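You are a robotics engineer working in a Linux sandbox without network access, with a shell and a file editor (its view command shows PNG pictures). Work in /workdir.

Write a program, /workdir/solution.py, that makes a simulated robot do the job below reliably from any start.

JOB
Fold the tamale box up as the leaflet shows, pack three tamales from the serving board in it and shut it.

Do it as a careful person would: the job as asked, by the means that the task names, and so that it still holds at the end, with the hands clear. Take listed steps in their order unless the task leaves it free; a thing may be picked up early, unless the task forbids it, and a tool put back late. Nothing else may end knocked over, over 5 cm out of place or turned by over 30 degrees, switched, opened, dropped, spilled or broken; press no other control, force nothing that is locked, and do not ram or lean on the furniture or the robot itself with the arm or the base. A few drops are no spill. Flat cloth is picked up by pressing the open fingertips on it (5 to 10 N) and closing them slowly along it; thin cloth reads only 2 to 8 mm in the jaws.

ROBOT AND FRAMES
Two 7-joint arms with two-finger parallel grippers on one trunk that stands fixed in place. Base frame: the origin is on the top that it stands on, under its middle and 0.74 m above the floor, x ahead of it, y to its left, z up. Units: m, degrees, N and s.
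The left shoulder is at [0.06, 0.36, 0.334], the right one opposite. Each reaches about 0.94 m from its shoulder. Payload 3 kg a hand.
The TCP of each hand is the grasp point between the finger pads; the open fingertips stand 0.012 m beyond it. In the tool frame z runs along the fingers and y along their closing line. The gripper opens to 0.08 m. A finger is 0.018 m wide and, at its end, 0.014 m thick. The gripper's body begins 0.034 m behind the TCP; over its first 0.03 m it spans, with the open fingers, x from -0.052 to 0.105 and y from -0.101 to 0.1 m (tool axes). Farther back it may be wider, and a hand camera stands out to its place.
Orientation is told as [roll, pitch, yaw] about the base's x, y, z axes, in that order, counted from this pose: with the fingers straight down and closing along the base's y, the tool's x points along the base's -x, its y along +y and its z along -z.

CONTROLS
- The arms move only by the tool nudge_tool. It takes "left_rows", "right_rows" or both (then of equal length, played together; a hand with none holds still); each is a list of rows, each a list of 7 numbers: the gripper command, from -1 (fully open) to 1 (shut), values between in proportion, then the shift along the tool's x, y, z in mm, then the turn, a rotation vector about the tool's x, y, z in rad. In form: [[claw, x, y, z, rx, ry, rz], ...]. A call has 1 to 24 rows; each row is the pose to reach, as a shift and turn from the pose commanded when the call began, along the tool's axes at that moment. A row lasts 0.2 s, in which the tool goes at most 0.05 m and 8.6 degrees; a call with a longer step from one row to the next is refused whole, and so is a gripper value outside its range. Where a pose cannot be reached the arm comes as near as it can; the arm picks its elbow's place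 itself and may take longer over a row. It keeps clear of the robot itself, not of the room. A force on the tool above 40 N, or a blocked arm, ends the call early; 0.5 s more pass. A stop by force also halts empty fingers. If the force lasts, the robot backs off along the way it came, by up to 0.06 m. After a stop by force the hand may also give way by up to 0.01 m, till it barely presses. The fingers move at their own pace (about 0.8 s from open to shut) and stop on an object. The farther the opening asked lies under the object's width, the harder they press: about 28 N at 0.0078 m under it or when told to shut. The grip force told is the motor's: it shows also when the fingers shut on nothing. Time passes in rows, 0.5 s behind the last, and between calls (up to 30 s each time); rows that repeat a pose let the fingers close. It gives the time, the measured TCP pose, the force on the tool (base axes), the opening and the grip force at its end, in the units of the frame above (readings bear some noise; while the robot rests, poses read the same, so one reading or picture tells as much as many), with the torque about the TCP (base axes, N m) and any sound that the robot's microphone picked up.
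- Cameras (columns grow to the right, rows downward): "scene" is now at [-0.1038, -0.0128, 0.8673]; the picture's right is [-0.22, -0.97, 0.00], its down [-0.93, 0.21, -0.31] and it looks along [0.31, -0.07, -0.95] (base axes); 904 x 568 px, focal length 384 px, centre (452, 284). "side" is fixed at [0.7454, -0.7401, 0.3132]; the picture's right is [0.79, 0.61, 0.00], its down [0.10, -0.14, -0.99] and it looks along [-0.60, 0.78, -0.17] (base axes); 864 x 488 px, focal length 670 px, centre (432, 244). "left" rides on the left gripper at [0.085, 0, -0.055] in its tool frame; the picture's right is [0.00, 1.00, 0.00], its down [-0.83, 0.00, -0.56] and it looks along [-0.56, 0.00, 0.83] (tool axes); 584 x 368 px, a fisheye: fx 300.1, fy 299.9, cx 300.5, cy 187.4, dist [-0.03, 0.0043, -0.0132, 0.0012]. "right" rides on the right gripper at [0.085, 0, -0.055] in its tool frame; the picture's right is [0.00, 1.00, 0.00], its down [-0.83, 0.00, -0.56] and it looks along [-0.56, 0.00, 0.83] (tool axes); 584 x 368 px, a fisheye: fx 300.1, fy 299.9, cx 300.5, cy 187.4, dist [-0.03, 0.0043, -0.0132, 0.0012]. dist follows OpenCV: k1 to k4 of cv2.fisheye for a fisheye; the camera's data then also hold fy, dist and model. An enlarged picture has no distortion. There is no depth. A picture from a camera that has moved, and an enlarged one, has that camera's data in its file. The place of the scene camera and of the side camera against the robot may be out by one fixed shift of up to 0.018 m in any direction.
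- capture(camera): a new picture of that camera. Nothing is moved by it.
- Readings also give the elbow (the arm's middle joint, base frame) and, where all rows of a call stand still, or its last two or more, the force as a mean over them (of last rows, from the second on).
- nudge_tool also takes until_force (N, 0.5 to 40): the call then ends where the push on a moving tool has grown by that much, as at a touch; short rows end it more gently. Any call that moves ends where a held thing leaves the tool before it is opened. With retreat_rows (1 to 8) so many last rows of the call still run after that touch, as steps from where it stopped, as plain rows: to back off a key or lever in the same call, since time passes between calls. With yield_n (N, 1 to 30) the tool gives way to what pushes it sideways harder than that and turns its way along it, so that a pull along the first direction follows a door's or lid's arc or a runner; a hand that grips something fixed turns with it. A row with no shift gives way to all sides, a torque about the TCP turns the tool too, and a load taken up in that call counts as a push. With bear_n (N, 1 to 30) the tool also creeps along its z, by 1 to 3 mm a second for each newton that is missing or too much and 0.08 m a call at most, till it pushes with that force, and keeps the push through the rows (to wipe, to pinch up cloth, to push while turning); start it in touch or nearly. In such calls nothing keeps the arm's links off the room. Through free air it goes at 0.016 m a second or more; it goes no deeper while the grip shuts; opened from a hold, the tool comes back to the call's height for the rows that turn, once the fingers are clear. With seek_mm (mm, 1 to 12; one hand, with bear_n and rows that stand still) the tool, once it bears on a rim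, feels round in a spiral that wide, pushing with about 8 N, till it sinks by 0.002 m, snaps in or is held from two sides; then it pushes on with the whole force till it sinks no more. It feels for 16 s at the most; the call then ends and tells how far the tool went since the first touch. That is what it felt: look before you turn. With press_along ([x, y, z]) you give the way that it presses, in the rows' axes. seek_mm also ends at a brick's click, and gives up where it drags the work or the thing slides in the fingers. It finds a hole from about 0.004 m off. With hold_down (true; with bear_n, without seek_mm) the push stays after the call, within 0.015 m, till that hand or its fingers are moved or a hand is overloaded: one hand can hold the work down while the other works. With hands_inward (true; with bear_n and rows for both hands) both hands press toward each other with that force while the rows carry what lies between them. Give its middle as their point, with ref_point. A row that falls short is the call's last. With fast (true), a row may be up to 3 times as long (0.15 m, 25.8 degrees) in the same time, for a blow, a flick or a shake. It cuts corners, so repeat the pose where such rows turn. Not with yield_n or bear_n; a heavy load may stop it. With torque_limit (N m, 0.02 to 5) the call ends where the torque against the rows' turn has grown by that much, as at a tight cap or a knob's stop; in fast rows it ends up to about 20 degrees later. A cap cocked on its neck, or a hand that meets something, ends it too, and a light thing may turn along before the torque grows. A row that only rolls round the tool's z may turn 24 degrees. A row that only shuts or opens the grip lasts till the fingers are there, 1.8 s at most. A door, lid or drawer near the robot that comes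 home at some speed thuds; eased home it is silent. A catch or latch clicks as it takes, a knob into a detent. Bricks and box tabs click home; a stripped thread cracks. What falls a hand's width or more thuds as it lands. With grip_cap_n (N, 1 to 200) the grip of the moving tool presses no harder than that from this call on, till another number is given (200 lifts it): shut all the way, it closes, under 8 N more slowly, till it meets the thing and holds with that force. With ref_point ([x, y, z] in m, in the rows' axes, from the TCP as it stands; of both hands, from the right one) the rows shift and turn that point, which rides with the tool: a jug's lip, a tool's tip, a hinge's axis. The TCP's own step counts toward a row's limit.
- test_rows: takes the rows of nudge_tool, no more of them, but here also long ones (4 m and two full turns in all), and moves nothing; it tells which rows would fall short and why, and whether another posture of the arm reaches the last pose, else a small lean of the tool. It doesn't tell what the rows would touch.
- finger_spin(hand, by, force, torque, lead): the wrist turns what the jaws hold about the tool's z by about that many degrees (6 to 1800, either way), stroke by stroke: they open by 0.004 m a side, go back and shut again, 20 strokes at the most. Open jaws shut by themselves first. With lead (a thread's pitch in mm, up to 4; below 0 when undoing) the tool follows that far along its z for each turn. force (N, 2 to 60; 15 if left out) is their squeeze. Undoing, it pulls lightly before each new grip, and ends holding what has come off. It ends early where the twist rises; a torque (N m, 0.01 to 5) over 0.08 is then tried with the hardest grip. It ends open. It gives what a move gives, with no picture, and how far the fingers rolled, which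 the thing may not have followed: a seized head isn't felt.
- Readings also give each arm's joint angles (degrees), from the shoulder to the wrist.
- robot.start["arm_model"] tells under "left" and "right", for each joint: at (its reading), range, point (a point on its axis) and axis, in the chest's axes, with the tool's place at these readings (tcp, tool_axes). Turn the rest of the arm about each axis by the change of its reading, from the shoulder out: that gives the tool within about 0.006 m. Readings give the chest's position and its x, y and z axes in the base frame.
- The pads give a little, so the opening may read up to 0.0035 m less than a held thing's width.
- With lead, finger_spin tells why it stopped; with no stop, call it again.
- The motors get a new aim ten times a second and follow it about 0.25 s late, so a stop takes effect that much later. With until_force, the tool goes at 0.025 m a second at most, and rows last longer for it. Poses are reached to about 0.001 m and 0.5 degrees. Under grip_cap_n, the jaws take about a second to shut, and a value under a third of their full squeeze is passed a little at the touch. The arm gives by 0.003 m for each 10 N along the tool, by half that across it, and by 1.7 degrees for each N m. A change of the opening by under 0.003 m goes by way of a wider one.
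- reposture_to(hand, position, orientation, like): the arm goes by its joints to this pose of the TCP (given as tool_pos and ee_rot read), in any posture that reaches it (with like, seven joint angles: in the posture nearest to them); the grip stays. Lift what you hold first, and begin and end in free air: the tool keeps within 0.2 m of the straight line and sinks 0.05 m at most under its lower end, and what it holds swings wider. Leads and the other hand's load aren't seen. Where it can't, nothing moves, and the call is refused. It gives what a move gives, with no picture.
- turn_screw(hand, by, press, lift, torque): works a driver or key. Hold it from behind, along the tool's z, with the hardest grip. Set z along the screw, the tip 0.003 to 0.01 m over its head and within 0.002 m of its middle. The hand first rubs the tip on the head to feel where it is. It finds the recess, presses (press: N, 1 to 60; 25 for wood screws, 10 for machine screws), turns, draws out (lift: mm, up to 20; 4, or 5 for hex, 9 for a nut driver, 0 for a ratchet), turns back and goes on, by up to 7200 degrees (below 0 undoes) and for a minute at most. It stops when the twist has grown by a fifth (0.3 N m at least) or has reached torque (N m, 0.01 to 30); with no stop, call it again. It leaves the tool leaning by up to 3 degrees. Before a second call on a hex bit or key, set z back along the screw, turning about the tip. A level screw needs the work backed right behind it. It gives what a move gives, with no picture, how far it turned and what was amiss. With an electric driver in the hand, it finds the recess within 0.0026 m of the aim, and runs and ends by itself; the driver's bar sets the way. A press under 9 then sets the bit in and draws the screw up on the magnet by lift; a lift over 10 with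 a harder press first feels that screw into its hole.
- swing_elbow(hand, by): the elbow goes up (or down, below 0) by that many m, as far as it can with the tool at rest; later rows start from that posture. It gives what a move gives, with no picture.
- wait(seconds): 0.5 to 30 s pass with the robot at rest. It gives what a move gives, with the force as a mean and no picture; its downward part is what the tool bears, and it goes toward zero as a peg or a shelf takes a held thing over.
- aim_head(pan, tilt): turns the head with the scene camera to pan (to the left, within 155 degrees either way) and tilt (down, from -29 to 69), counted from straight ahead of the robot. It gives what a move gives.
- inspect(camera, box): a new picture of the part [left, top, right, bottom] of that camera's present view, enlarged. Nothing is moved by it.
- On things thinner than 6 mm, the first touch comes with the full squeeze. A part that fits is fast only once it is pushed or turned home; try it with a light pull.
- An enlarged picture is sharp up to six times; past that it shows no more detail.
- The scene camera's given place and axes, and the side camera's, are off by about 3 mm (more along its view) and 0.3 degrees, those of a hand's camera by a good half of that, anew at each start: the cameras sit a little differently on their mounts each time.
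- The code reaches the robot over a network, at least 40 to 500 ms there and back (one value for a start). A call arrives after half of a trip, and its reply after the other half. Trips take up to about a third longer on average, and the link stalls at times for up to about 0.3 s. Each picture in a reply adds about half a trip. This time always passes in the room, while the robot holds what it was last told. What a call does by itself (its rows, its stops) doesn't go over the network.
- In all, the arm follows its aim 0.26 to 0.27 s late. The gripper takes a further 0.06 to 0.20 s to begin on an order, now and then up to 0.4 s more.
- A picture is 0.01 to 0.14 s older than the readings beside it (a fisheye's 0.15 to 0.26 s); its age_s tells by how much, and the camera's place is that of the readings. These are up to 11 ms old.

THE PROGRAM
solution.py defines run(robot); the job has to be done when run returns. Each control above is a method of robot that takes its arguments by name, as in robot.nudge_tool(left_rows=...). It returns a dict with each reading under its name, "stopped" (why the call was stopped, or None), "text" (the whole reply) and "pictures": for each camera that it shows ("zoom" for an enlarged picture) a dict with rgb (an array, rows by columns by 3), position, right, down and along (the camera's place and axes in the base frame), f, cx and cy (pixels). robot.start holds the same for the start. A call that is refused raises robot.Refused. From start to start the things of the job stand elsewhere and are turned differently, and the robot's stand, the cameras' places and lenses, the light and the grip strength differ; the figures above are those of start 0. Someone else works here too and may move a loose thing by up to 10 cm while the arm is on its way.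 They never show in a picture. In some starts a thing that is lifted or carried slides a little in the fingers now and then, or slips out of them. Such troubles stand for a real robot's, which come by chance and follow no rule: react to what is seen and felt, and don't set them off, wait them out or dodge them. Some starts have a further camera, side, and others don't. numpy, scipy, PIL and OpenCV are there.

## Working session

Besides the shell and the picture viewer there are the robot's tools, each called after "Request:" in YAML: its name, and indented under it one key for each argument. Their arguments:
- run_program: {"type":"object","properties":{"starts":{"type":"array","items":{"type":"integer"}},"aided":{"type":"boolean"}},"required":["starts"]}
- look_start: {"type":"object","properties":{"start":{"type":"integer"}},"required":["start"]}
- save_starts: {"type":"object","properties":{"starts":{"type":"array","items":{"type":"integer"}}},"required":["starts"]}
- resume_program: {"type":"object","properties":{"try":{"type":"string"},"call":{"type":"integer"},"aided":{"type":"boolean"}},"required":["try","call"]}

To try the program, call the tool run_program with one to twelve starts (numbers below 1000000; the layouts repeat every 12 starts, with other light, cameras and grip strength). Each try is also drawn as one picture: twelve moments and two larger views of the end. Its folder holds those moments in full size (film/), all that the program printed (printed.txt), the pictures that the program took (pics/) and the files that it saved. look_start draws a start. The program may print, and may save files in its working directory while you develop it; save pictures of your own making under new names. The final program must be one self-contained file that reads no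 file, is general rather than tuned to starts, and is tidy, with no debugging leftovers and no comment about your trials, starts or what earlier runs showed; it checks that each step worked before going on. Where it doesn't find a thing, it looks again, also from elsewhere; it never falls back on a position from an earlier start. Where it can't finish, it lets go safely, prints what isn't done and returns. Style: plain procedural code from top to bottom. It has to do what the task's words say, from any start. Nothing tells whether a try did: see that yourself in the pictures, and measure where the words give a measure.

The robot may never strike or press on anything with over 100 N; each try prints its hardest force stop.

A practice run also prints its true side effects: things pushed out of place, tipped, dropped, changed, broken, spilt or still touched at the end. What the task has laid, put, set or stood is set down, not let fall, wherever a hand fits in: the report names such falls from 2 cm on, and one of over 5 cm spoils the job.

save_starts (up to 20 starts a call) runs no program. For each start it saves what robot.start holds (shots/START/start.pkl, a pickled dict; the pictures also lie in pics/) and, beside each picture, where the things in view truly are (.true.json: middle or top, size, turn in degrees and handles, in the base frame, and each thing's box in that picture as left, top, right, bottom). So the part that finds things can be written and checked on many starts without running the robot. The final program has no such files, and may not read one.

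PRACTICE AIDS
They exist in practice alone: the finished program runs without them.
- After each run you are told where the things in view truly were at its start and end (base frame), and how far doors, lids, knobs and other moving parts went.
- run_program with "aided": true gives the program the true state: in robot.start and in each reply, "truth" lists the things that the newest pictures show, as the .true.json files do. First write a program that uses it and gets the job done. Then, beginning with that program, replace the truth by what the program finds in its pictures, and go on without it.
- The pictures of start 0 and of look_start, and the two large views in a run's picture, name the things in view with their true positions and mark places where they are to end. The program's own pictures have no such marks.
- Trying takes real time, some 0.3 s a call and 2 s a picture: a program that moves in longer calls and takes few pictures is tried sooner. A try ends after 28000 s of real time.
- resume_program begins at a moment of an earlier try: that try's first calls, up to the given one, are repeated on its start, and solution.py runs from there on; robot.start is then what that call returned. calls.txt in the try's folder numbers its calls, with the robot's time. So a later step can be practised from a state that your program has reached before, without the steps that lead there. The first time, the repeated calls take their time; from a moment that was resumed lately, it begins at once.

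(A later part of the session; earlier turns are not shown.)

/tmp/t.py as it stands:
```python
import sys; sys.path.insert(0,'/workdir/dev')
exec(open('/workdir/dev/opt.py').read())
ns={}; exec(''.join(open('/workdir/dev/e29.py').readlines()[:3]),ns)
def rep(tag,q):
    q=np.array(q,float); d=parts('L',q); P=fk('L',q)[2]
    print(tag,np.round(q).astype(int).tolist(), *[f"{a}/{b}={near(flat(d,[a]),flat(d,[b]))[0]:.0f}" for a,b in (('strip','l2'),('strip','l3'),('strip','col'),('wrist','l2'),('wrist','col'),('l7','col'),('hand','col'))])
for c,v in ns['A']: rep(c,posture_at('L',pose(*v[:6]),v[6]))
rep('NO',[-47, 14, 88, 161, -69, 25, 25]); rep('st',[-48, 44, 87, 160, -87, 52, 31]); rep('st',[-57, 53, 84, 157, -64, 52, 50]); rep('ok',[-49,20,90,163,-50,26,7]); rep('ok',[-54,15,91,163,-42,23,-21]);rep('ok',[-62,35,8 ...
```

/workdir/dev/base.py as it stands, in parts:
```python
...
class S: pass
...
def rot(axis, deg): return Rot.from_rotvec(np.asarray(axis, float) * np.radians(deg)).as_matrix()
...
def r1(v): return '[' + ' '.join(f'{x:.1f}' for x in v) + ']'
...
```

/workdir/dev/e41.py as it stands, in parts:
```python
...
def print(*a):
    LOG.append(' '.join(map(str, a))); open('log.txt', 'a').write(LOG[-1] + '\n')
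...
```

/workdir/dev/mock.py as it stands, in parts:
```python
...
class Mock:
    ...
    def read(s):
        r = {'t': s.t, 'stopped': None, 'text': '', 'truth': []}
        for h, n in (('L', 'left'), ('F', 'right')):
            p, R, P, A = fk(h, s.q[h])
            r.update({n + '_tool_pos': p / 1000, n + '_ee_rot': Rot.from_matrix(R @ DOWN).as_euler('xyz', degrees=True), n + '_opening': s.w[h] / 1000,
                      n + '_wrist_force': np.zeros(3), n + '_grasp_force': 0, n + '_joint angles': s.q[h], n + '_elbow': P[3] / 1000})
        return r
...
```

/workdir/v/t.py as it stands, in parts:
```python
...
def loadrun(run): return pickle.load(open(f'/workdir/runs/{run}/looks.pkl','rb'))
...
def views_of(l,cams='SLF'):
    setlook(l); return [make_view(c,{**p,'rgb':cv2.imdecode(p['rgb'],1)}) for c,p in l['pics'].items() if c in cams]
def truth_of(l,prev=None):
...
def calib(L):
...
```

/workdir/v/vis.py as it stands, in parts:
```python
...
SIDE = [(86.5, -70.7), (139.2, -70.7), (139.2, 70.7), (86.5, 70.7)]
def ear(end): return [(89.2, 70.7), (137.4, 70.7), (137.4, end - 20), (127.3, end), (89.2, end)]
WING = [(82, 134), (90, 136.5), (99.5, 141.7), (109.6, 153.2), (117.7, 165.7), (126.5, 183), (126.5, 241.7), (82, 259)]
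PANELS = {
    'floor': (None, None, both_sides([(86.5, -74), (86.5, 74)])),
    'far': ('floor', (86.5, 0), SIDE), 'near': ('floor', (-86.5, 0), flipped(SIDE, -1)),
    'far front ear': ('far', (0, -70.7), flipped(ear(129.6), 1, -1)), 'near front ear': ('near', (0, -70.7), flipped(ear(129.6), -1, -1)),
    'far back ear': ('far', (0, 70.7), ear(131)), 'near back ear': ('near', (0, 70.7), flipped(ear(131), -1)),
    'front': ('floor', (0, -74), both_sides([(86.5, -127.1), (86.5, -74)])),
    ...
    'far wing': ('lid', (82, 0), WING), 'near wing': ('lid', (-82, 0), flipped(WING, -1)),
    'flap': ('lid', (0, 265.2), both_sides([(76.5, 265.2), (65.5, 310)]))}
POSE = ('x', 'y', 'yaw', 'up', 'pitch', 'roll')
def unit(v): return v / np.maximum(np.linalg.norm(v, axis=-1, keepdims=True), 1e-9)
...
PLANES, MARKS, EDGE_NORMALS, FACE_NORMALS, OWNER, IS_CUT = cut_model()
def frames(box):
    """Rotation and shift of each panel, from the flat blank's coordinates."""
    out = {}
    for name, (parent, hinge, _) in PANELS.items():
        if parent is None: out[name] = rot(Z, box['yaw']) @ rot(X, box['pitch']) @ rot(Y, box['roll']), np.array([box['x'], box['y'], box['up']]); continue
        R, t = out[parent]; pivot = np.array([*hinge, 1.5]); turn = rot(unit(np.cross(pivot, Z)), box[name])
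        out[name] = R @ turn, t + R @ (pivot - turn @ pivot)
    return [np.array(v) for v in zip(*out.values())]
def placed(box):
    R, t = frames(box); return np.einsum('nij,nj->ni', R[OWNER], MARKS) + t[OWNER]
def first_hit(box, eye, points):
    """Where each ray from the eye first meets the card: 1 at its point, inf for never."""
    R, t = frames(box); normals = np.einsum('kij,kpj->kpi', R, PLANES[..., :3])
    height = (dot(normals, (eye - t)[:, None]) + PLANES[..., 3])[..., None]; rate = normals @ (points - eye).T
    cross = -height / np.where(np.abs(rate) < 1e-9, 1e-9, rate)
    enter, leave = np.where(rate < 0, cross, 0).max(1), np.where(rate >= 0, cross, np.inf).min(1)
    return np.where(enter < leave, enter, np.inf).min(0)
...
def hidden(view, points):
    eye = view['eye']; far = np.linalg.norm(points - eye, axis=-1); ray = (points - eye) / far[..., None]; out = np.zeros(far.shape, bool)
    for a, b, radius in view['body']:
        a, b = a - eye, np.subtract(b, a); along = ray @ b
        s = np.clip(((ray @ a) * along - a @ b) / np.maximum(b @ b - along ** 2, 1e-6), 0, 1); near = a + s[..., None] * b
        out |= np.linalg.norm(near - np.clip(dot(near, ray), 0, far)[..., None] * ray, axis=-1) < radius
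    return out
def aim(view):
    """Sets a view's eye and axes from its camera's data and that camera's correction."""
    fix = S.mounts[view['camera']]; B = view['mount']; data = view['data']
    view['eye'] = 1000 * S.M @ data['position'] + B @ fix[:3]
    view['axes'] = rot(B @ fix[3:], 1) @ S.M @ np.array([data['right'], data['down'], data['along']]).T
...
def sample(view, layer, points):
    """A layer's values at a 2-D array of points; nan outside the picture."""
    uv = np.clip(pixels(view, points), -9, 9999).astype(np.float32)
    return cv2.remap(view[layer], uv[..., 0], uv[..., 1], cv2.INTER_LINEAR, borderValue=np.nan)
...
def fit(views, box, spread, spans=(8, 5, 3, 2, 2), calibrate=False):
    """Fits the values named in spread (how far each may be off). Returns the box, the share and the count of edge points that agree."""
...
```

View /tmp/m.png

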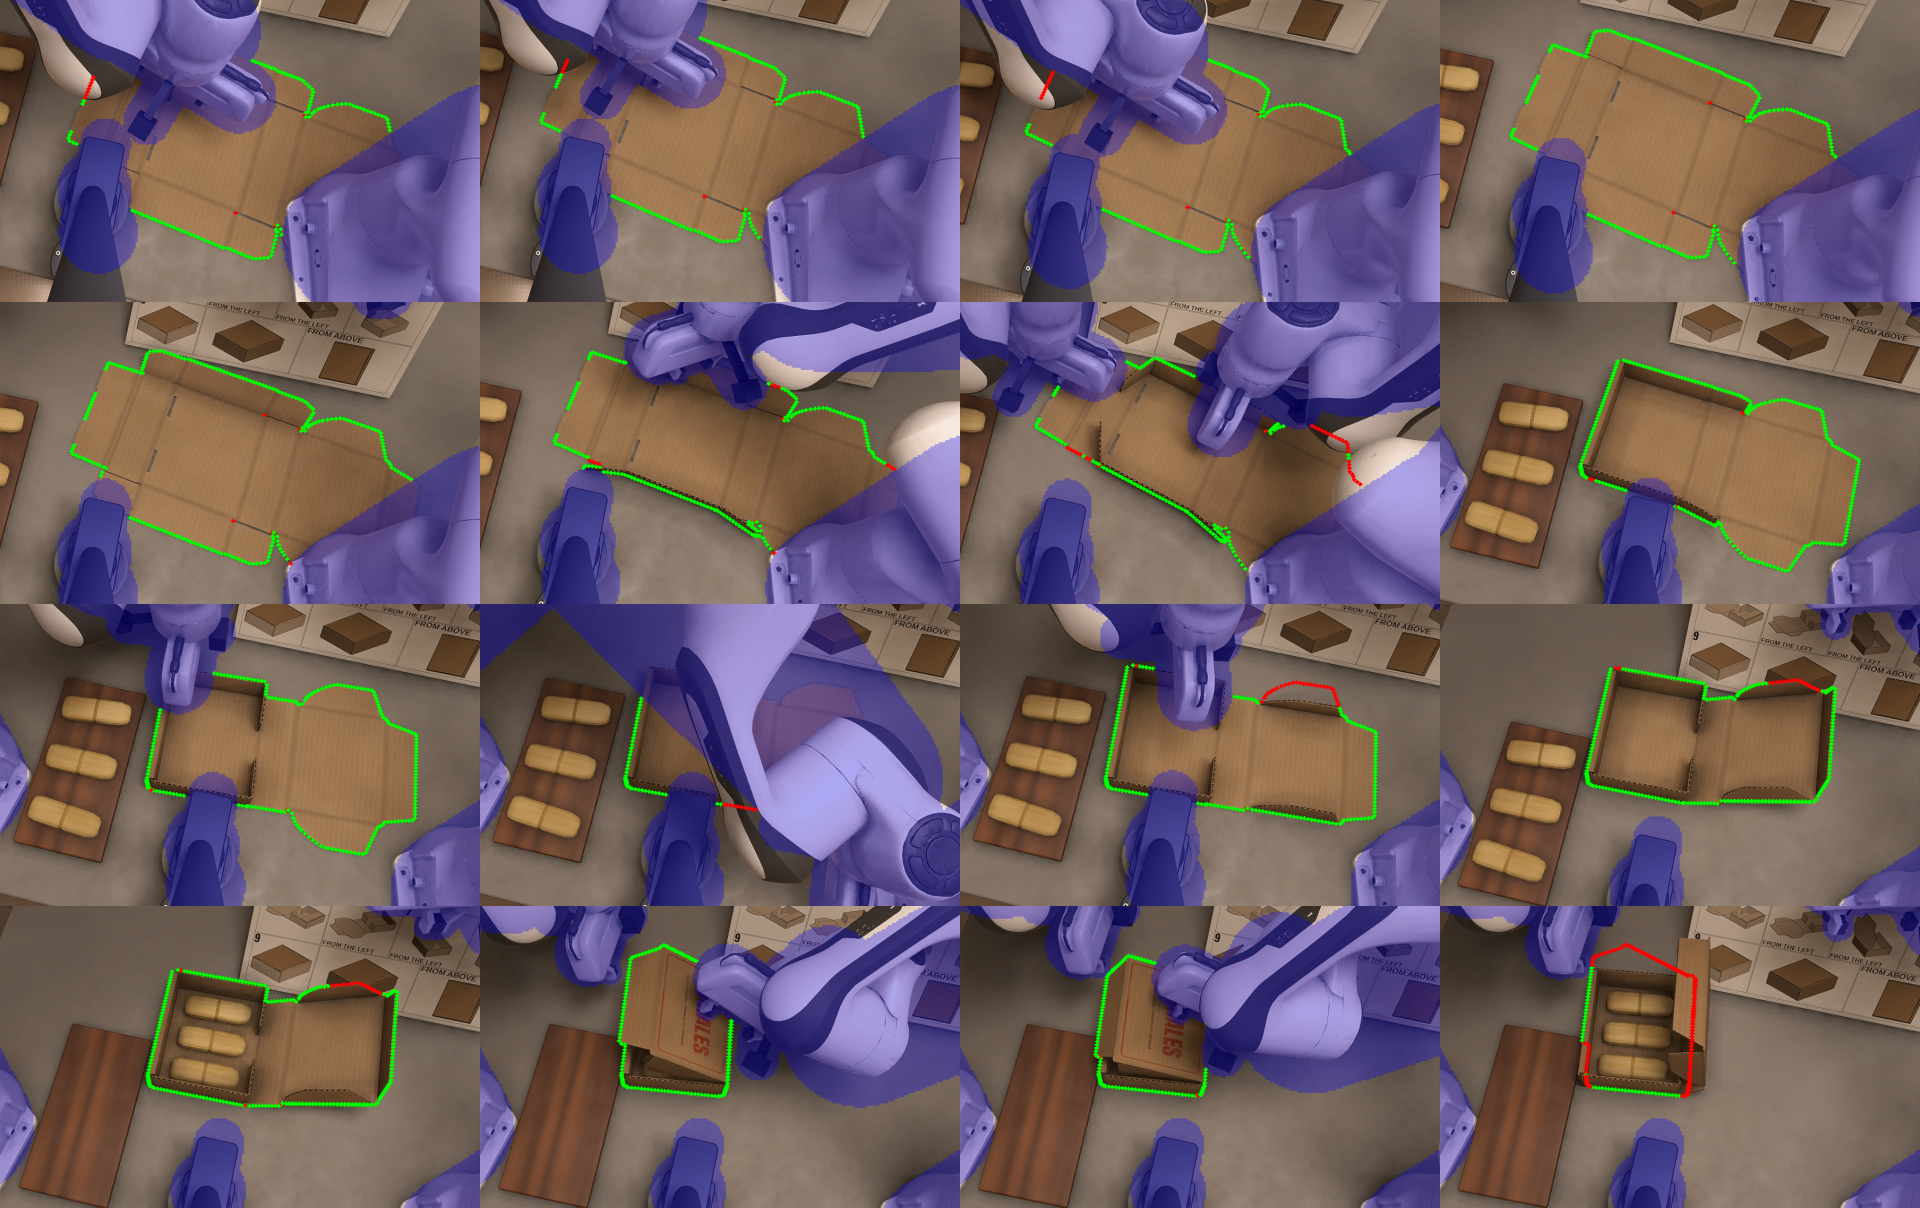

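```bash
cd /workdir/v && python3 - <<'E'
s=open('vis.py').read()
s=s.replace("def ear(end): return [(89.2, 70.7), (137.4, 70.7), (137.4, end - 20), (127.3, end), (89.2, end)]","EAR = [(89.2, 70.7), (137.4, 70.7), (137.4, 110.3), (127.3, 130.3), (89.2, 130.3)]").replace("ear(129.6)","EAR").replace("ear(131)","EAR")
s=s.replace("-183.8","-184.4").replace("(65.5, 310)","(65.5, 309.4)").replace("WING = [(82, 134), (90, 136.5), (99.5, 141.7), (109.6, 153.2), (117.7, 165.7), (126.5, 183), (126.5, 241.7), (82, 259)]","WING = [(82, 133.4), (90, 135.9), (99.5, 141.1), (109.6, 152.6), (117.7, 165.1), (126.5, 182.4), (126.5, 241.1), (82, 258.4)]")
s+='''def evidence(views, box, moving):
    """How well the free edges of some panels lie on edges in the pictures."""
    R, _ = frames(box); marks = np.flatnonzero(np.isin(OWNER, moving) & IS_CUT & (MARKS[:, 2] > 0)); total = 0
    points = placed(box)[marks] - 1.5 * R[OWNER[marks], :, 2]; along = np.einsum('nij,nj->ni', R[OWNER[marks]], np.cross(EDGE_NORMALS[marks], Z))
    for view in views:
        ray = points - view['eye']; far = np.linalg.norm(ray, axis=1); across = np.cross(along, ray / far[:, None])
        shown = (first_hit(box, view['eye'], points) > 1 - 7 / far) & ~hidden(view, points)
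        light = sample(view, 'light', points[:, None] + unit(across)[:, None] * np.linspace(-2.5, 2.5, 7)[:, None])
        total += np.nansum(shown * np.linalg.norm(across, axis=1) * (np.minimum(np.ptp(light, axis=1), 0.45) - 0.2))
    return total
def carried(name):
    """The numbers of a panel and of all that hang on it."""
    return [list(PANELS).index(name)] + [k for child, (parent, _, _) in PANELS.items() if parent == name for k in carried(child)]
def scan(views, box, name, low, high):
    """The angle of a crease that the pictures bear out best, and how strongly."""
    angles = np.arange(low, high + 1, 2.0)
    scores = cv2.GaussianBlur(np.array([[evidence(views, {**box, name: a}, carried(name)) for a in angles]]), (3, 1), 0)[0]
    S.scores = angles, scores
    return angles[np.argmax(scores)], scores.max()
'''
open('vis.py','w').write(s)
E
cat > t5.py <<'E'
exec(open('/workdir/v/t.py').read())
cams=sys.argv[1]; import collections; E=collections.defaultdict(list); ims=[]
for run in sorted(glob.glob('/workdir/runs/082*')):
    L=loadrun(run.split('/')[-1]); vs,b,T,q,sd=calib(L); Ts=[T]*4
    for l in L[4:]: Ts.append(truth_of(l,Ts[-1]))
    for i,l in enumerate(L[4:],4):
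        T=Ts[i]
        if l['tag'] not in('locate','front','astride','away'): continue
        key=sum(int(T[k]>v) for k,v in (('far',20),('far',55),('near',20),('front',45),('far back ear',45),('near wing',45),('far wing',45),('back',20),('back',60)))
        if key==0 and i>4: continue
        if key==6 and l['tag']=='locate' and i==19: T['far wing']=94
        vs=views_of(l,cams); b,q,sd=fit(vs,T,dict(x=10,y=10,yaw=5),spans=(3,2))
        todo={0:['far','near'],1:['far'],2:['far','near'],3:['near']+(['far front ear','near front ear'] if 1 else []),4:['front','inner','far back ear','near back ear'],5:['far back ear','near back ear','near wing','far wing'],7:['near wing','far wing','flap','back'],8:['back','flap','near wing','far wing'],9:['lid','flap']}.get(key,[])
        for k in todo:
            a,s=scan(vs,b,k,-20,130); A,sc=S.scores; other=sc[abs(A-T[k])>14].max()
            E[l['tag'],key,k].append(f"{T[k]:.0f}:{a-T[k]:+.0f}({s:.0f}/{other:.0f})")
for k,v in E.items(): print(*k,' '.join(v))
E
time python3 t5.py S
```

```text
locate 0 far -0:+106(1/1) -0:+108(0/0) -0:+108(2/2) -0:+112(2/2) -0:+108(1/1) -0:+108(2/2) -0:+110(2/2) -0:+108(1/1) -0:+112(2/2) -0:+112(2/2) -0:+110(1/1) -0:+110(1/1)
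locate 0 near -0:+0(3/3) -0:+0(4/4) -0:+8(4/4) -0:+8(7/6) -0:-14(1/1) -0:+0(7/7) -0:+0(6/4) -0:+8(6/6) -0:+8(6/6) -0:-6(9/9) -0:-20(3/3) -0:-2(4/3)
locate 1 far 42:-2(10/9) 43:+5(9/8) 42:+6(5/5) 42:+6(2/2) 42:+6(5/4) 42:+6(4/3) 41:+3(7/6) 41:+3(4/4) 41:+71(4/4) 43:+5(4/3)
locate 2 far 64:+0(15/13) 65:+1(11/10) 65:+1(10/10) 64:-0(3/2) 65:+1(7/6) 63:+1(7/6) 65:+1(6/5)
locate 2 near 0:+8(11/11) 0:+4(13/12) 0:-4(10/9) 0:+8(6/5) 0:-20(8/8) 0:+4(7/7) 0:+6(8/7)
locate 3 near 80:-22(14/14) 79:-1(12/4) 79:-1(11/2) 80:-2(12/4) 80:-0(12/6) 79:-1(11/4) 79:-1(11/4)
locate 3 far front ear 0:+94(0/0) 0:+94(1/1) 0:+94(0/0) 0:+96(0/0) 0:+94(0/0) 0:+94(0/0) 0:+94(0/0)
locate 3 near front ear -16:-0(3/-0) -14:+0(3/-0) -15:+1(3/-0) -16:-4(3/-0) -16:-2(3/-0) -12:-2(3/-1) -14:-2(3/-0)
front 3 near 78:+0(12/12) 76:-0(12/7) 77:-1(12/6) 77:-1(11/4) 77:-1(12/7) 77:-1(11/6) 76:-0(11/6)
front 3 far front ear 67:-1(6/1) 66:+0(4/1) 64:+2(3/2) 66:-0(3/0) 67:+1(2/1) 66:+0(3/1) 64:+2(2/1)
front 3 near front ear 61:+1(3/1) 63:+1(3/2) 63:+1(3/1) 62:+0(3/0) 62:-0(3/1) 62:+0(3/1) 63:-1(3/0)
locate 4 front 90:-4(2/0) 90:+0(2/0) 90:+0(2/0) 90:-4(2/0) 90:+0(1/0) 90:+0(2/0) 90:-30(2/2)
locate 4 inner 99:-5(2/0) 94:+18(0/0) 94:+18(0/0) 94:-4(2/0) 107:-5(1/0) 91:-3(0/0) 96:+16(0/0)
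locate 4 far back ear -0:+2(6/0) -0:+0(6/-1) 0:+2(5/-1) -0:+2(5/-1) 0:+2(5/-1) -0:+0(5/-1) 0:+0(5/-1)
locate 4 near back ear -16:+4(3/-0) -14:+4(3/-0) -15:+3(6/1) -16:+4(3/-0) -16:+4(3/-0) -12:+2(6/1) -14:+2(6/1)
locate 5 far back ear 90:+2(3/1) 90:+2(3/1) 90:+2(3/0) 91:+1(3/1) 90:+2(3/1) 90:+2(3/1)
locate 5 near back ear 91:+1(2/1) 91:+1(2/1) 92:+2(2/1) 89:+3(3/1) 90:+2(2/1) 91:+1(2/1)
locate 5 near wing 0:-2(3/3) 0:-2(2/2) 0:-10(0/0) 0:-4(2/1) 0:-4(1/1) 0:-4(1/1)
locate 5 far wing 1:+1(-2/-2) 1:+115(-2/-2) 1:+113(-2/-2) 1:+113(-2/-2) 1:+115(-2/-2) 1:+115(-2/-2)
locate 7 near wing 94:-0(5/5) 95:-17(5/5) 94:-0(5/5) 94:-2(5/5)
locate 7 far wing 95:-1(6/5) 96:+2(5/5) 94:+20(5/5) 95:+1(5/5)
locate 7 flap 0:+110(-3/-3) 0:-4(-3/-3) 0:-2(-2/-3) 0:-2(-3/-3)
locate 7 back -0:+0(7/1) -0:+0(4/1) -0:+0(5/1) -0:+0(6/1)
locate 8 back 32:+2(18/-2) 32:+0(20/2) 32:-0(15/-5) 32:-0(17/-2) 33:+1(13/-6) 32:-0(13/1) 32:-0(15/-5) 32:+0(18/-1) 33:+1(15/-5) 32:+0(17/-3)
locate 8 flap 59:+3(7/6) 59:+1(7/7) 56:+2(8/7) 56:+2(8/7) 58:+4(7/5) 58:+4(7/7) 60:+2(7/5) 60:+2(7/6) 59:+3(7/7) 59:+3(7/7)
locate 8 near wing 94:+2(5/4) 94:+2(5/4) 94:+0(4/1) 94:+0(4/1) 94:-0(4/1) 94:-0(4/1) 94:+0(4/2) 94:+0(4/1) 94:+0(4/1) 94:+0(4/1)
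locate 8 far wing 94:-2(6/5) 94:-2(6/5) 95:+27(5/5) 95:+27(5/5) 96:+24(5/5) 96:+24(5/5) 94:+0(5/5) 94:+0(5/5) 95:-1(5/5) 95:+25(5/5)
astride 9 lid 56:+2(10/5) 51:+1(6/3) 56:+0(8/4) 52:+0(8/4) 55:+1(8/4)
astride 9 flap 59:+1(4/0) 56:+2(4/0) 58:+2(3/0) 60:+2(4/0) 59:+1(4/0)
away 9 lid 77:-15(11/11) 68:-0(6/2) 75:-13(10/10) 71:+1(9/2) 74:-10(9/9)
away 9 flap 93:-13(6/5) 74:-2(1/0) 96:-14(4/2) 75:-1(4/0) 96:-12(5/5)
locate 9 lid 92:-26(7/7) 48:+46(6/6) 92:-24(6/6) 48:+28(5/5) 92:-36(5/5)
locate 9 flap 88:-26(3/3) 59:+1(3/3) 87:-25(3/3) 60:-18(3/3) 87:-21(4/4)
real	2m20.194s
user	2m17.191s
sys	0m0.736s
```

```bash
cd /workdir/runs; for s in 14 21 31; do echo == $s; sed -n '/^lid48/,$p' 082_start$s/log.txt | sed -E 's/ q4,5=[-0-9,]+//g; s/ (N|F)(wg|be)=[0-9]+//g; s/ e=\[[^]]*\]//g' | cut -c1-170; done; ls -d 025*; grep -l -i 'moved\|someone' */printed.txt 2>/dev/null | head
```

```text
== 14
lid48 t=753 L=[15.2 7.3 120.3] f=[-0.6 0.1 0.5]  | back=90 lid=48 lidflap=56 box=[245.0 -44.0 -2.0]
unblock t=756 F=[90.1 -125.3 87.5] f=[-0.7 -0.0 -0.7]  | back=90 lid=48 lidflap=56 box=[245.0 -45.0 -2.0]
lid62 t=758 L=[14.5 7.9 92.5] f=[-0.5 -0.2 1.3]  | back=90 lid=62 lidflap=56 box=[245.0 -44.0 -2.0]
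astride t=763 L=[15.1 47.5 66.1] f=[0.5 0.1 1.0]  | back=90 lid=51 lidflap=56 box=[248.0 -61.0 -7.0]
ready t=765 F=[90.5 -91.1 97.9] f=[1.5 -5.5 -1.1]  | back=90 lid=47 lidflap=68 box=[248.0 -62.0 -7.0]
tuck75 t=767 L=[14.9 48.4 69.3] f=[-1.1 8.8 9.9] F=[90.7 -78.7 85.2] f=[2.2 -5.2 -3.3]  | back=90 lid=45 lidflap=94 box=[247.0 -63.0 -8.0]
tuck90 t=769 L=[14.9 48.4 69.6] f=[-1.1 8.8 10.4] F=[90.5 -71.4 82.3] f=[1.3 -4.9 -4.5]  | back=90 lid=44 lidflap=106 box=[247.0 -63.0 -8.0]
tuck106 t=770 L=[14.9 47.8 68.8] f=[-0.7 4.5 9.5] F=[89.9 -62.8 81.2] f=[0.4 -3.5 -3.5]  | back=90 lid=45 lidflap=121 box=[247.0 -64.0 -8.0]
lid67 t=772 L=[15.3 45.9 67.8] f=[-1.3 5.7 12.7] F=[90.0 -65.9 70.8] f=[1.1 -2.7 -5.2]  | back=90 lid=50 lidflap=123 box=[247.0 -64.0 -8.0]
lid72 t=774 L=[16.1 45.9 66.4] f=[-0.3 9.1 17.3] F=[90.6 -69.5 60.3] f=[0.1 -8.9 -3.5]  | back=87 lid=59 lidflap=119 box=[248.0 -65.0 -7.0]
lid76 t=776 L=[16.3 44.5 64.8] f=[-1.7 10.2 18.2] F=[90.6 -71.0 50.4] f=[0.3 -10.3 -3.5]  | back=87 lid=64 lidflap=134 box=[248.0 -65.0 -7.0]
away t=778 F=[90.6 -112.2 112.6] f=[-0.7 -0.3 0.2]  | back=90 lid=68 lidflap=74 box=[248.0 -65.0 -7.0]
lid91 t=781 L=[15.5 42.9 54.0] f=[-2.5 3.8 10.8]  | back=90 lid=85 lidflap=39 box=[249.0 -66.0 -7.0]
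aside t=790 L=[82.9 237.1 270.2] f=[1.0 -0.3 0.2]  | lid=48 lidflap=59 box=[248.0 -68.0 -7.0]
LOCATE lid=48 lidflap=59 box=[248.0 -68.0 -7.0]
== 21
lid48 t=717 L=[15.1 7.3 121.1] f=[0.2 -0.4 1.0]  | back=90 lid=48 lidflap=60 box=[246.0 -41.0 -2.0]
unblock t=720 F=[90.8 -125.0 87.5] f=[0.5 -0.5 -0.4]  | back=90 lid=48 lidflap=60 box=[246.0 -41.0 -2.0]
lid62 t=723 L=[15.0 7.7 92.6] f=[0.6 -0.1 2.1]  | back=90 lid=62 lidflap=60 box=[246.0 -41.0 -2.0]
astride t=727 L=[14.9 46.9 65.4] f=[-0.4 1.4 0.5]  | back=90 lid=52 lidflap=60 box=[248.0 -58.0 -6.0]
ready t=729 F=[91.4 -90.9 97.9] f=[0.9 -5.6 -2.1]  | back=90 lid=48 lidflap=72 box=[248.0 -59.0 -6.0]
tuck75 t=731 L=[15.1 48.3 68.1] f=[-1.1 7.3 7.5] F=[91.2 -78.7 85.0] f=[1.6 -3.9 -2.3]  | back=90 lid=47 lidflap=98 box=[248.0 -59.0 -6.0]
tuck90 t=732 L=[15.1 48.3 68.4] f=[-1.4 6.9 8.6] F=[91.1 -71.2 82.6] f=[2.3 -3.8 -3.4]  | back=90 lid=46 lidflap=108 box=[248.0 -60.0 -7.0]
tuck106 t=734 L=[14.9 48.1 69.1] f=[-1.8 7.1 10.1] F=[91.5 -63.2 81.5] f=[2.9 -3.3 -4.4]  | back=90 lid=45 lidflap=119 box=[247.0 -61.0 -7.0]
lid67 t=736 L=[15.2 45.7 67.7] f=[-3.2 4.5 13.9] F=[90.7 -66.1 71.1] f=[1.2 -2.8 -5.2]  | back=90 lid=50 lidflap=123 box=[247.0 -62.0 -7.0]
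lid72 t=738 L=[15.9 44.6 65.7] f=[-1.7 7.5 13.9] F=[90.4 -69.3 59.9] f=[1.8 -6.9 -2.8]  | back=87 lid=60 lidflap=128 box=[248.0 -64.0 -7.0]
lid76 t=740 L=[16.2 45.1 64.3] f=[-2.0 10.1 16.4] F=[90.8 -71.1 50.7] f=[1.3 -9.9 -3.4]  | back=85 lid=67 lidflap=133 box=[248.0 -64.0 -6.0]
away t=742 F=[90.3 -112.5 112.3] f=[-0.5 -0.1 0.3]  | back=87 lid=71 lidflap=75 box=[248.0 -64.0 -6.0]
lid91 t=745 L=[15.5 41.7 54.2] f=[-2.1 -2.1 9.5]  | back=88 lid=87 lidflap=37 box=[248.0 -64.0 -6.0]
aside t=753 L=[82.3 234.4 270.4] f=[-0.4 0.4 0.5]  | lid=48 lidflap=60 box=[248.0 -65.0 -6.0]
LOCATE lid=48 lidflap=60 box=[248.0 -65.0 -6.0]
== 31
lid48 t=703 L=[14.9 6.9 120.5] f=[-0.6 1.0 1.2]  | back=90 lid=49 lidflap=59 box=[247.0 -43.0 -3.0]
unblock t=706 F=[90.2 -125.5 87.8] f=[1.0 -0.4 0.5]  | back=90 lid=49 lidflap=59 box=[247.0 -43.0 -3.0]
lid62 t=709 L=[14.9 7.5 92.9] f=[-1.0 -0.5 0.8]  | back=90 lid=62 lidflap=59 box=[247.0 -43.0 -3.0]
astride t=713 L=[13.9 47.5 65.6] f=[-0.1 1.3 0.6]  | back=90 lid=55 lidflap=59 box=[248.0 -56.0 -5.0]
ready t=715 F=[90.6 -91.0 97.1] f=[0.5 -3.7 -2.1]  | back=90 lid=50 lidflap=72 box=[248.0 -56.0 -5.0]
tuck75 t=717 L=[14.4 48.7 68.2] f=[-1.8 5.8 7.2] F=[90.8 -78.4 84.8] f=[1.8 -3.4 -2.3]  | back=90 lid=50 lidflap=97 box=[248.0 -57.0 -6.0]
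tuck90 t=719 L=[14.6 48.8 68.6] f=[-1.6 6.2 8.2] F=[91.1 -70.8 82.4] f=[1.0 -3.2 -3.2]  | back=90 lid=49 lidflap=108 box=[248.0 -57.0 -6.0]
tuck106 t=720 L=[14.6 48.7 68.7] f=[-2.0 6.0 8.7] F=[90.0 -63.8 81.3] f=[2.1 -3.1 -3.8]  | back=90 lid=49 lidflap=118 box=[248.0 -58.0 -6.0]
lid67 t=722 L=[15.1 46.4 65.5] f=[-0.9 2.8 7.1] F=[89.8 -66.2 71.9] f=[0.3 -2.0 -2.5]  | back=90 lid=56 lidflap=124 box=[248.0 -58.0 -6.0]
lid72 t=724 L=[15.6 46.0 63.5] f=[0.4 7.2 8.5] F=[90.4 -69.7 60.3] f=[0.5 -7.3 -0.9]  | back=87 lid=66 lidflap=121 box=[248.0 -59.0 -5.0]
lid76 t=726 L=[15.9 45.7 61.8] f=[-1.0 12.4 9.9] F=[91.5 -71.9 51.1] f=[2.5 -12.3 -0.5]  | back=86 lid=71 lidflap=118 box=[249.0 -59.0 -4.0]
away t=728 F=[91.1 -112.0 112.9] f=[0.2 0.6 -0.8]  | back=88 lid=74 lidflap=96 box=[248.0 -59.0 -4.0]
lid91 t=731 L=[15.4 43.0 50.8] f=[0.1 -0.4 2.3]  | back=88 lid=92 lidflap=88 box=[249.0 -59.0 -4.0]
aside t=740 L=[81.3 235.9 270.1] f=[-1.1 -0.4 -0.4]  | back=88 lid=92 lidflap=87 box=[248.0 -60.0 -4.0]
LOCATE back=88 lid=92 lidflap=87 box=[248.0 -60.0 -4.0]
025_start9
033_start7/printed.txt
046_start7/printed.txt
047_start7/printed.txt
050_start7/printed.txt
081_start19/printed.txt
081_start2/printed.txt
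081_start4/printed.txt
```

```bash
cd /workdir/runs; for d in 081* 082*; do [ -f $d/log.txt ] && grep -q OPENING $d/log.txt && echo $d $(grep -E '^r-42|^shut t|^OPENING [0-9][0-9.]*$|^down|^CLICKS [1-9]' $d/log.txt | sed -E 's/^(r-42|shut|down).*inner=([0-9]+).*top=([0-9]+) box=(\[[^]]*\]).*/\1 i\2 t\3 \4/; s/OPENING (....).*/w\1/; s/\.0//g'); done; grep -B3 -A3 -n 'press' 025_start9/printed.txt | cut -c1-200 | head -20; ls 025_start9; grep -h '^bear.* L=\[8' 082*/log.txt | cut -c1-75 | awk 'NR%3==0'
```

```text
082_start12 r-42 i63 t96 [227 131 17] shut i101 t79 [226 133 16] OPENING 9.4 down i100 t81 [226 133 16] CLICKS 2
082_start13 r-42 i63 t96 [229 130 17] shut i84 t83 [229 128 17] w18.2 shut i96 t75 [230 129 17] w15 shut i108 t73 [228 131 16] w9.29 down i94 t86 [229 132 16] CLICKS 2
082_start14 r-42 i61 t97 [228 130 17] shut i78 t87 [229 129 17] w19.4 shut i94 t76 [229 130 17] w15.2 shut i108 t72 [228 131 16] OPENING 9.1 down i95 t86 [228 132 16] CLICKS 2
082_start16 r-42 i62 t97 [227 131 16] shut i109 t71 [226 132 16] OPENING 9 down i97 t83 [226 132 16] CLICKS 2
082_start18 r-42 i61 t97 [227 130 17] shut i74 t89 [227 128 17] w19 shut i88 t80 [227 130 17] w16.2 shut i94 t76 [227 130 17] w14.7 shut i107 t70 [227 131 16] w10.8
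082_start21 r-42 i62 t97 [228 131 17] shut i108 t72 [227 132 16] OPENING 8.9 down i96 t84 [227 133 16] CLICKS 2
082_start31 r-42 i63 t96 [228 131 17] shut i106 t75 [228 132 16] w9.29 down i97 t84 [228 133 16] CLICKS 2
calls.txt
film
film.png
pics
printed.txt
solution.py
bear t=287 L=[85.9 47.6 13.8] e=[-0.6 -0.4 1.5] f=[-0.7 0.3 6.5] q4,5=162,-
bear t=248 L=[86.5 47.6 22.5] e=[-0.0 -0.4 4.1] f=[-1.0 1.0 19.3] q4,5=164,
bear t=267 L=[86.5 48.0 22.4] e=[0.0 0.0 3.6] f=[-0.8 1.4 15.0] q4,5=164,-8
bear t=281 L=[86.2 47.8 17.0] e=[-0.3 -0.2 4.5] f=[-1.8 1.6 18.5] q4,5=163,
bear t=263 L=[86.1 48.3 21.9] e=[-0.4 0.3 3.3] f=[-0.7 1.4 14.6] q4,5=164,-
bear t=245 L=[86.5 48.3 22.7] e=[-0.0 0.3 3.7] f=[0.4 1.2 15.0] q4,5=164,-8
```

```bash
cd /workdir/v && cat > t6.py <<'E'
exec(open('/workdir/v/t.py').read())
E=[]
for run in sorted(glob.glob('/workdir/runs/082*')):
    L=loadrun(run.split('/')[-1]); vs,b,T,q,sd=calib(L); e=[b[k]-T[k] for k in POSE[:3]]; m0={c:v.copy() for c,v in S.mounts.items()}
    for extra in ('F','LF'):
        S.mounts={c:v.copy() for c,v in m0.items()}; [aim(v) for v in vs]
        b2,q,_=fit(vs+views_of(L[4],extra),b,dict(x=20,y=20,yaw=5),spans=(4,3,2,2),calibrate=True); e+=[b2[k]-T[k] for k in POSE[:3]]
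    E.append(e)
print(np.round(E,1).T, np.mean(E,0).round(2), np.std(E,0).round(2))
E
python3 t6.py; python3 t4.py SLF 14; cat >> vis.py <<'E'
def find_leaflet(views):
    """Middle and turn of the foot of the leaflet's face, if it stands ahead of the robot."""
    t = np.linspace(0.04, 0.96, 12); o = np.ones(12); up = np.array([0.451, 0, 0.893])
    border = np.r_[np.c_[420 * t - 210, 0 * t], np.c_[420 * t - 192.5, 0 * t][:-1], np.c_[-210 * o, 297 * t], np.c_[210 * o, 297 * t]]
    inward = np.r_[np.tile([0, 1], (23, 1)), np.tile([1, 0], (12, 1)), np.tile([-1, 0], (12, 1))]
    best = np.array([360.0, 200, 0])
    for counts, sizes, gap in (((24, 20, 15), (5, 8, 2), 6), ((5, 5, 5), (1.5, 3, 0.7), 3), ((4, 3, 4), (0.5, 1.5, 0.25), 1.8)):
        xs, ys, yaws = (c + size * np.arange(-n, n + 1) for c, n, size in zip(best, counts, sizes)); found = []
        spots = np.stack(np.meshgrid(xs, ys, [0]), axis=-1).reshape(-1, 1, 3)
        for yaw in yaws:
            inner, outer = (spots + (border + s * gap * inward) @ np.array([Y, up]) @ rot(Z, yaw).T for s in (1, -1))
            score = sum(np.nan_to_num(np.clip(sample(v, 'light', inner) - sample(v, 'light', outer), -0.1, 0.2)).mean(1) for v in views) / len(views)
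            found.append((score.max(), *spots[np.argmax(score), 0, :2], yaw))
        score, *best = max(found)
    return best, score
E
cat > t7.py <<'E'
exec(open('/workdir/v/t.py').read())
for run in sorted(glob.glob('/workdir/runs/082*')):
    L=loadrun(run.split('/')[-1]); vs,b,T,q,sd=calib(L); t0=time.time(); best,score=find_leaflet(vs[:4]); s=''
    t=[t for l in L[:3] for t in l['truth'] if t['name']=='box leaflet' and t['centre'][0]>0]
    if t:
        a=np.radians(t[0]['yaw']); u=np.array([np.cos(a),np.sin(a)]); c=(1000*np.array(t[0]['centre'][:2])+96.5*np.array([u[1],-u[0]]))*[1,S.m]; u=u*[1,S.m]
        s=r1([*(best[:2]-c),best[2]-(np.degrees(np.arctan2(-u[0],u[1]))+90)%180+90])
    print(run[-2:],r1(best),round(score,3),s,round(time.time()-t0,1))
E
python3 t7.py
```

```text
[[ 1.   0.2 -0.7  0.5  1.1 -0.3 -0.2 -1.1 -0.   1.5 -0.1 -1. ]
 [ 0.7  0.5  0.1 -0.3  0.9  0.6 -1.5  0.4 -0.3 -0.4 -1.  -0.8]
 [-0.1  0.1 -0.   0.3 -0.2 -0.2 -0.2 -0.2 -0.1  0.1  0.1 -0.3]
 [ 0.7  0.4 -0.5  0.9  0.8 -0.4 -0.5 -1.1 -0.1  1.   0.1 -0.8]
 [ 0.7  0.2  0.1 -0.5  0.5  0.4 -1.4  0.5 -0.2 -0.6 -1.  -0.6]
 [-0.1  0.1  0.   0.3 -0.2 -0.3 -0.3 -0.2 -0.1  0.1  0.1 -0.2]
 [-0.7  0.1 -0.7  0.7  0.9 -0.  -0.2 -0.7  0.1  1.1 -0.5 -0.6]
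 [ 0.4  0.3 -0.  -0.5  0.9  0.5 -1.6  0.1 -0.3 -0.1 -0.7 -0.8]
 [ 0.3  0.1 -0.   0.3 -0.2 -0.2 -0.2 -0.2 -0.1  0.1  0.3 -0.2]] [ 0.09 -0.09 -0.06  0.03 -0.17 -0.06 -0.04 -0.16 -0.01] [0.8  0.7  0.18 0.67 0.62 0.18 0.61 0.65 0.21]
locate0 43 [ 0.14 -0.11 -0.1   0.86] [0.67 0.79 0.13 0.14] [1.6 1.9 0.3] 0.46
locate1 10 [ 0.01 -0.15 -0.08  0.93] [0.71 0.72 0.12 0.07] [1.3 1.5 0.3] 0.73
locate2 7 [ 0.18 -0.35 -0.05  0.92] [0.68 0.82 0.12 0.1 ] [1.2 1.7 0.2] 0.68
locate3 7 [ 0.28 -0.08 -0.06  0.88] [0.72 0.76 0.12 0.07] [1.5 1.3 0.2] 0.71
front3 7 [ 0.11 -0.49 -0.01  0.82] [0.78 0.62 0.15 0.05] [1.3 1.8 0.3] 0.72
locate4 7 [ 0.04  0.2  -0.02  0.83] [0.52 0.65 0.1  0.06] [1.2 1.  0.2] 0.71
locate5 6 [ 0.01  0.47 -0.11  0.79] [0.82 0.44 0.15 0.06] [1.7 0.9 0.3] 0.71
locate6 6 [0.27 0.43 0.04 0.73] [0.77 0.49 0.08 0.07] [1.8 1.  0.2] 0.59
locate7 4 [ 0.29  0.37 -0.07  0.78] [0.87 0.46 0.17 0.06] [1.4 0.8 0.3] 0.68
locate8 10 [-0.32  0.39  0.05  0.83] [1.2  0.93 0.46 0.05] [2.3 2.  0.9] 0.72
astride9 5 [-0.83 -0.44 -0.05  0.7 ] [1.07 1.74 0.28 0.08] [2.4 3.  0.5] 0.62
away9 5 [-0.27  0.7   0.09  0.65] [0.96 1.73 0.12 0.09] [1.4 4.1 0.3] 0.57
locate9 5 [-0.43 -1.99 -0.87  0.56] [1.1  2.6  1.08 0.2 ] [2.1 5.3 2.5] 0.25
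12 [404.5 257.5 -0.9] 0.017  2.5
13 [365.5 203.0 0.4] 0.061 [1.0 0.0 0.5] 2.4
14 [315.5 190.5 0.0] 0.065 [1.0 0.5 0.0] 2.5
15 [387.5 208.0 -4.2] 0.093 [0.8 0.3 -0.2] 2.6
16 [354.0 203.0 18.2] 0.077 [3.8 0.8 0.2] 2.5
17 [356.0 238.5 -3.3] 0.079 [1.4 -0.6 -0.3] 2.5
18 [363.5 224.0 -7.4] 0.082 [0.3 -2.8 -0.4] 3.3
20 [394.5 198.5 -10.5] 0.098 [-0.5 -0.3 -0.5] 3.5
21 [350.5 169.5 0.0] 0.065 [1.0 -0.5 0.0] 3.3
22 [374.0 221.0 0.2] 0.017  3.2
23 [369.5 332.5 0.2] 0.017  3.1
31 [369.0 185.5 -3.0] 0.064 [-0.6 -1.6 0.1] 2.5
```

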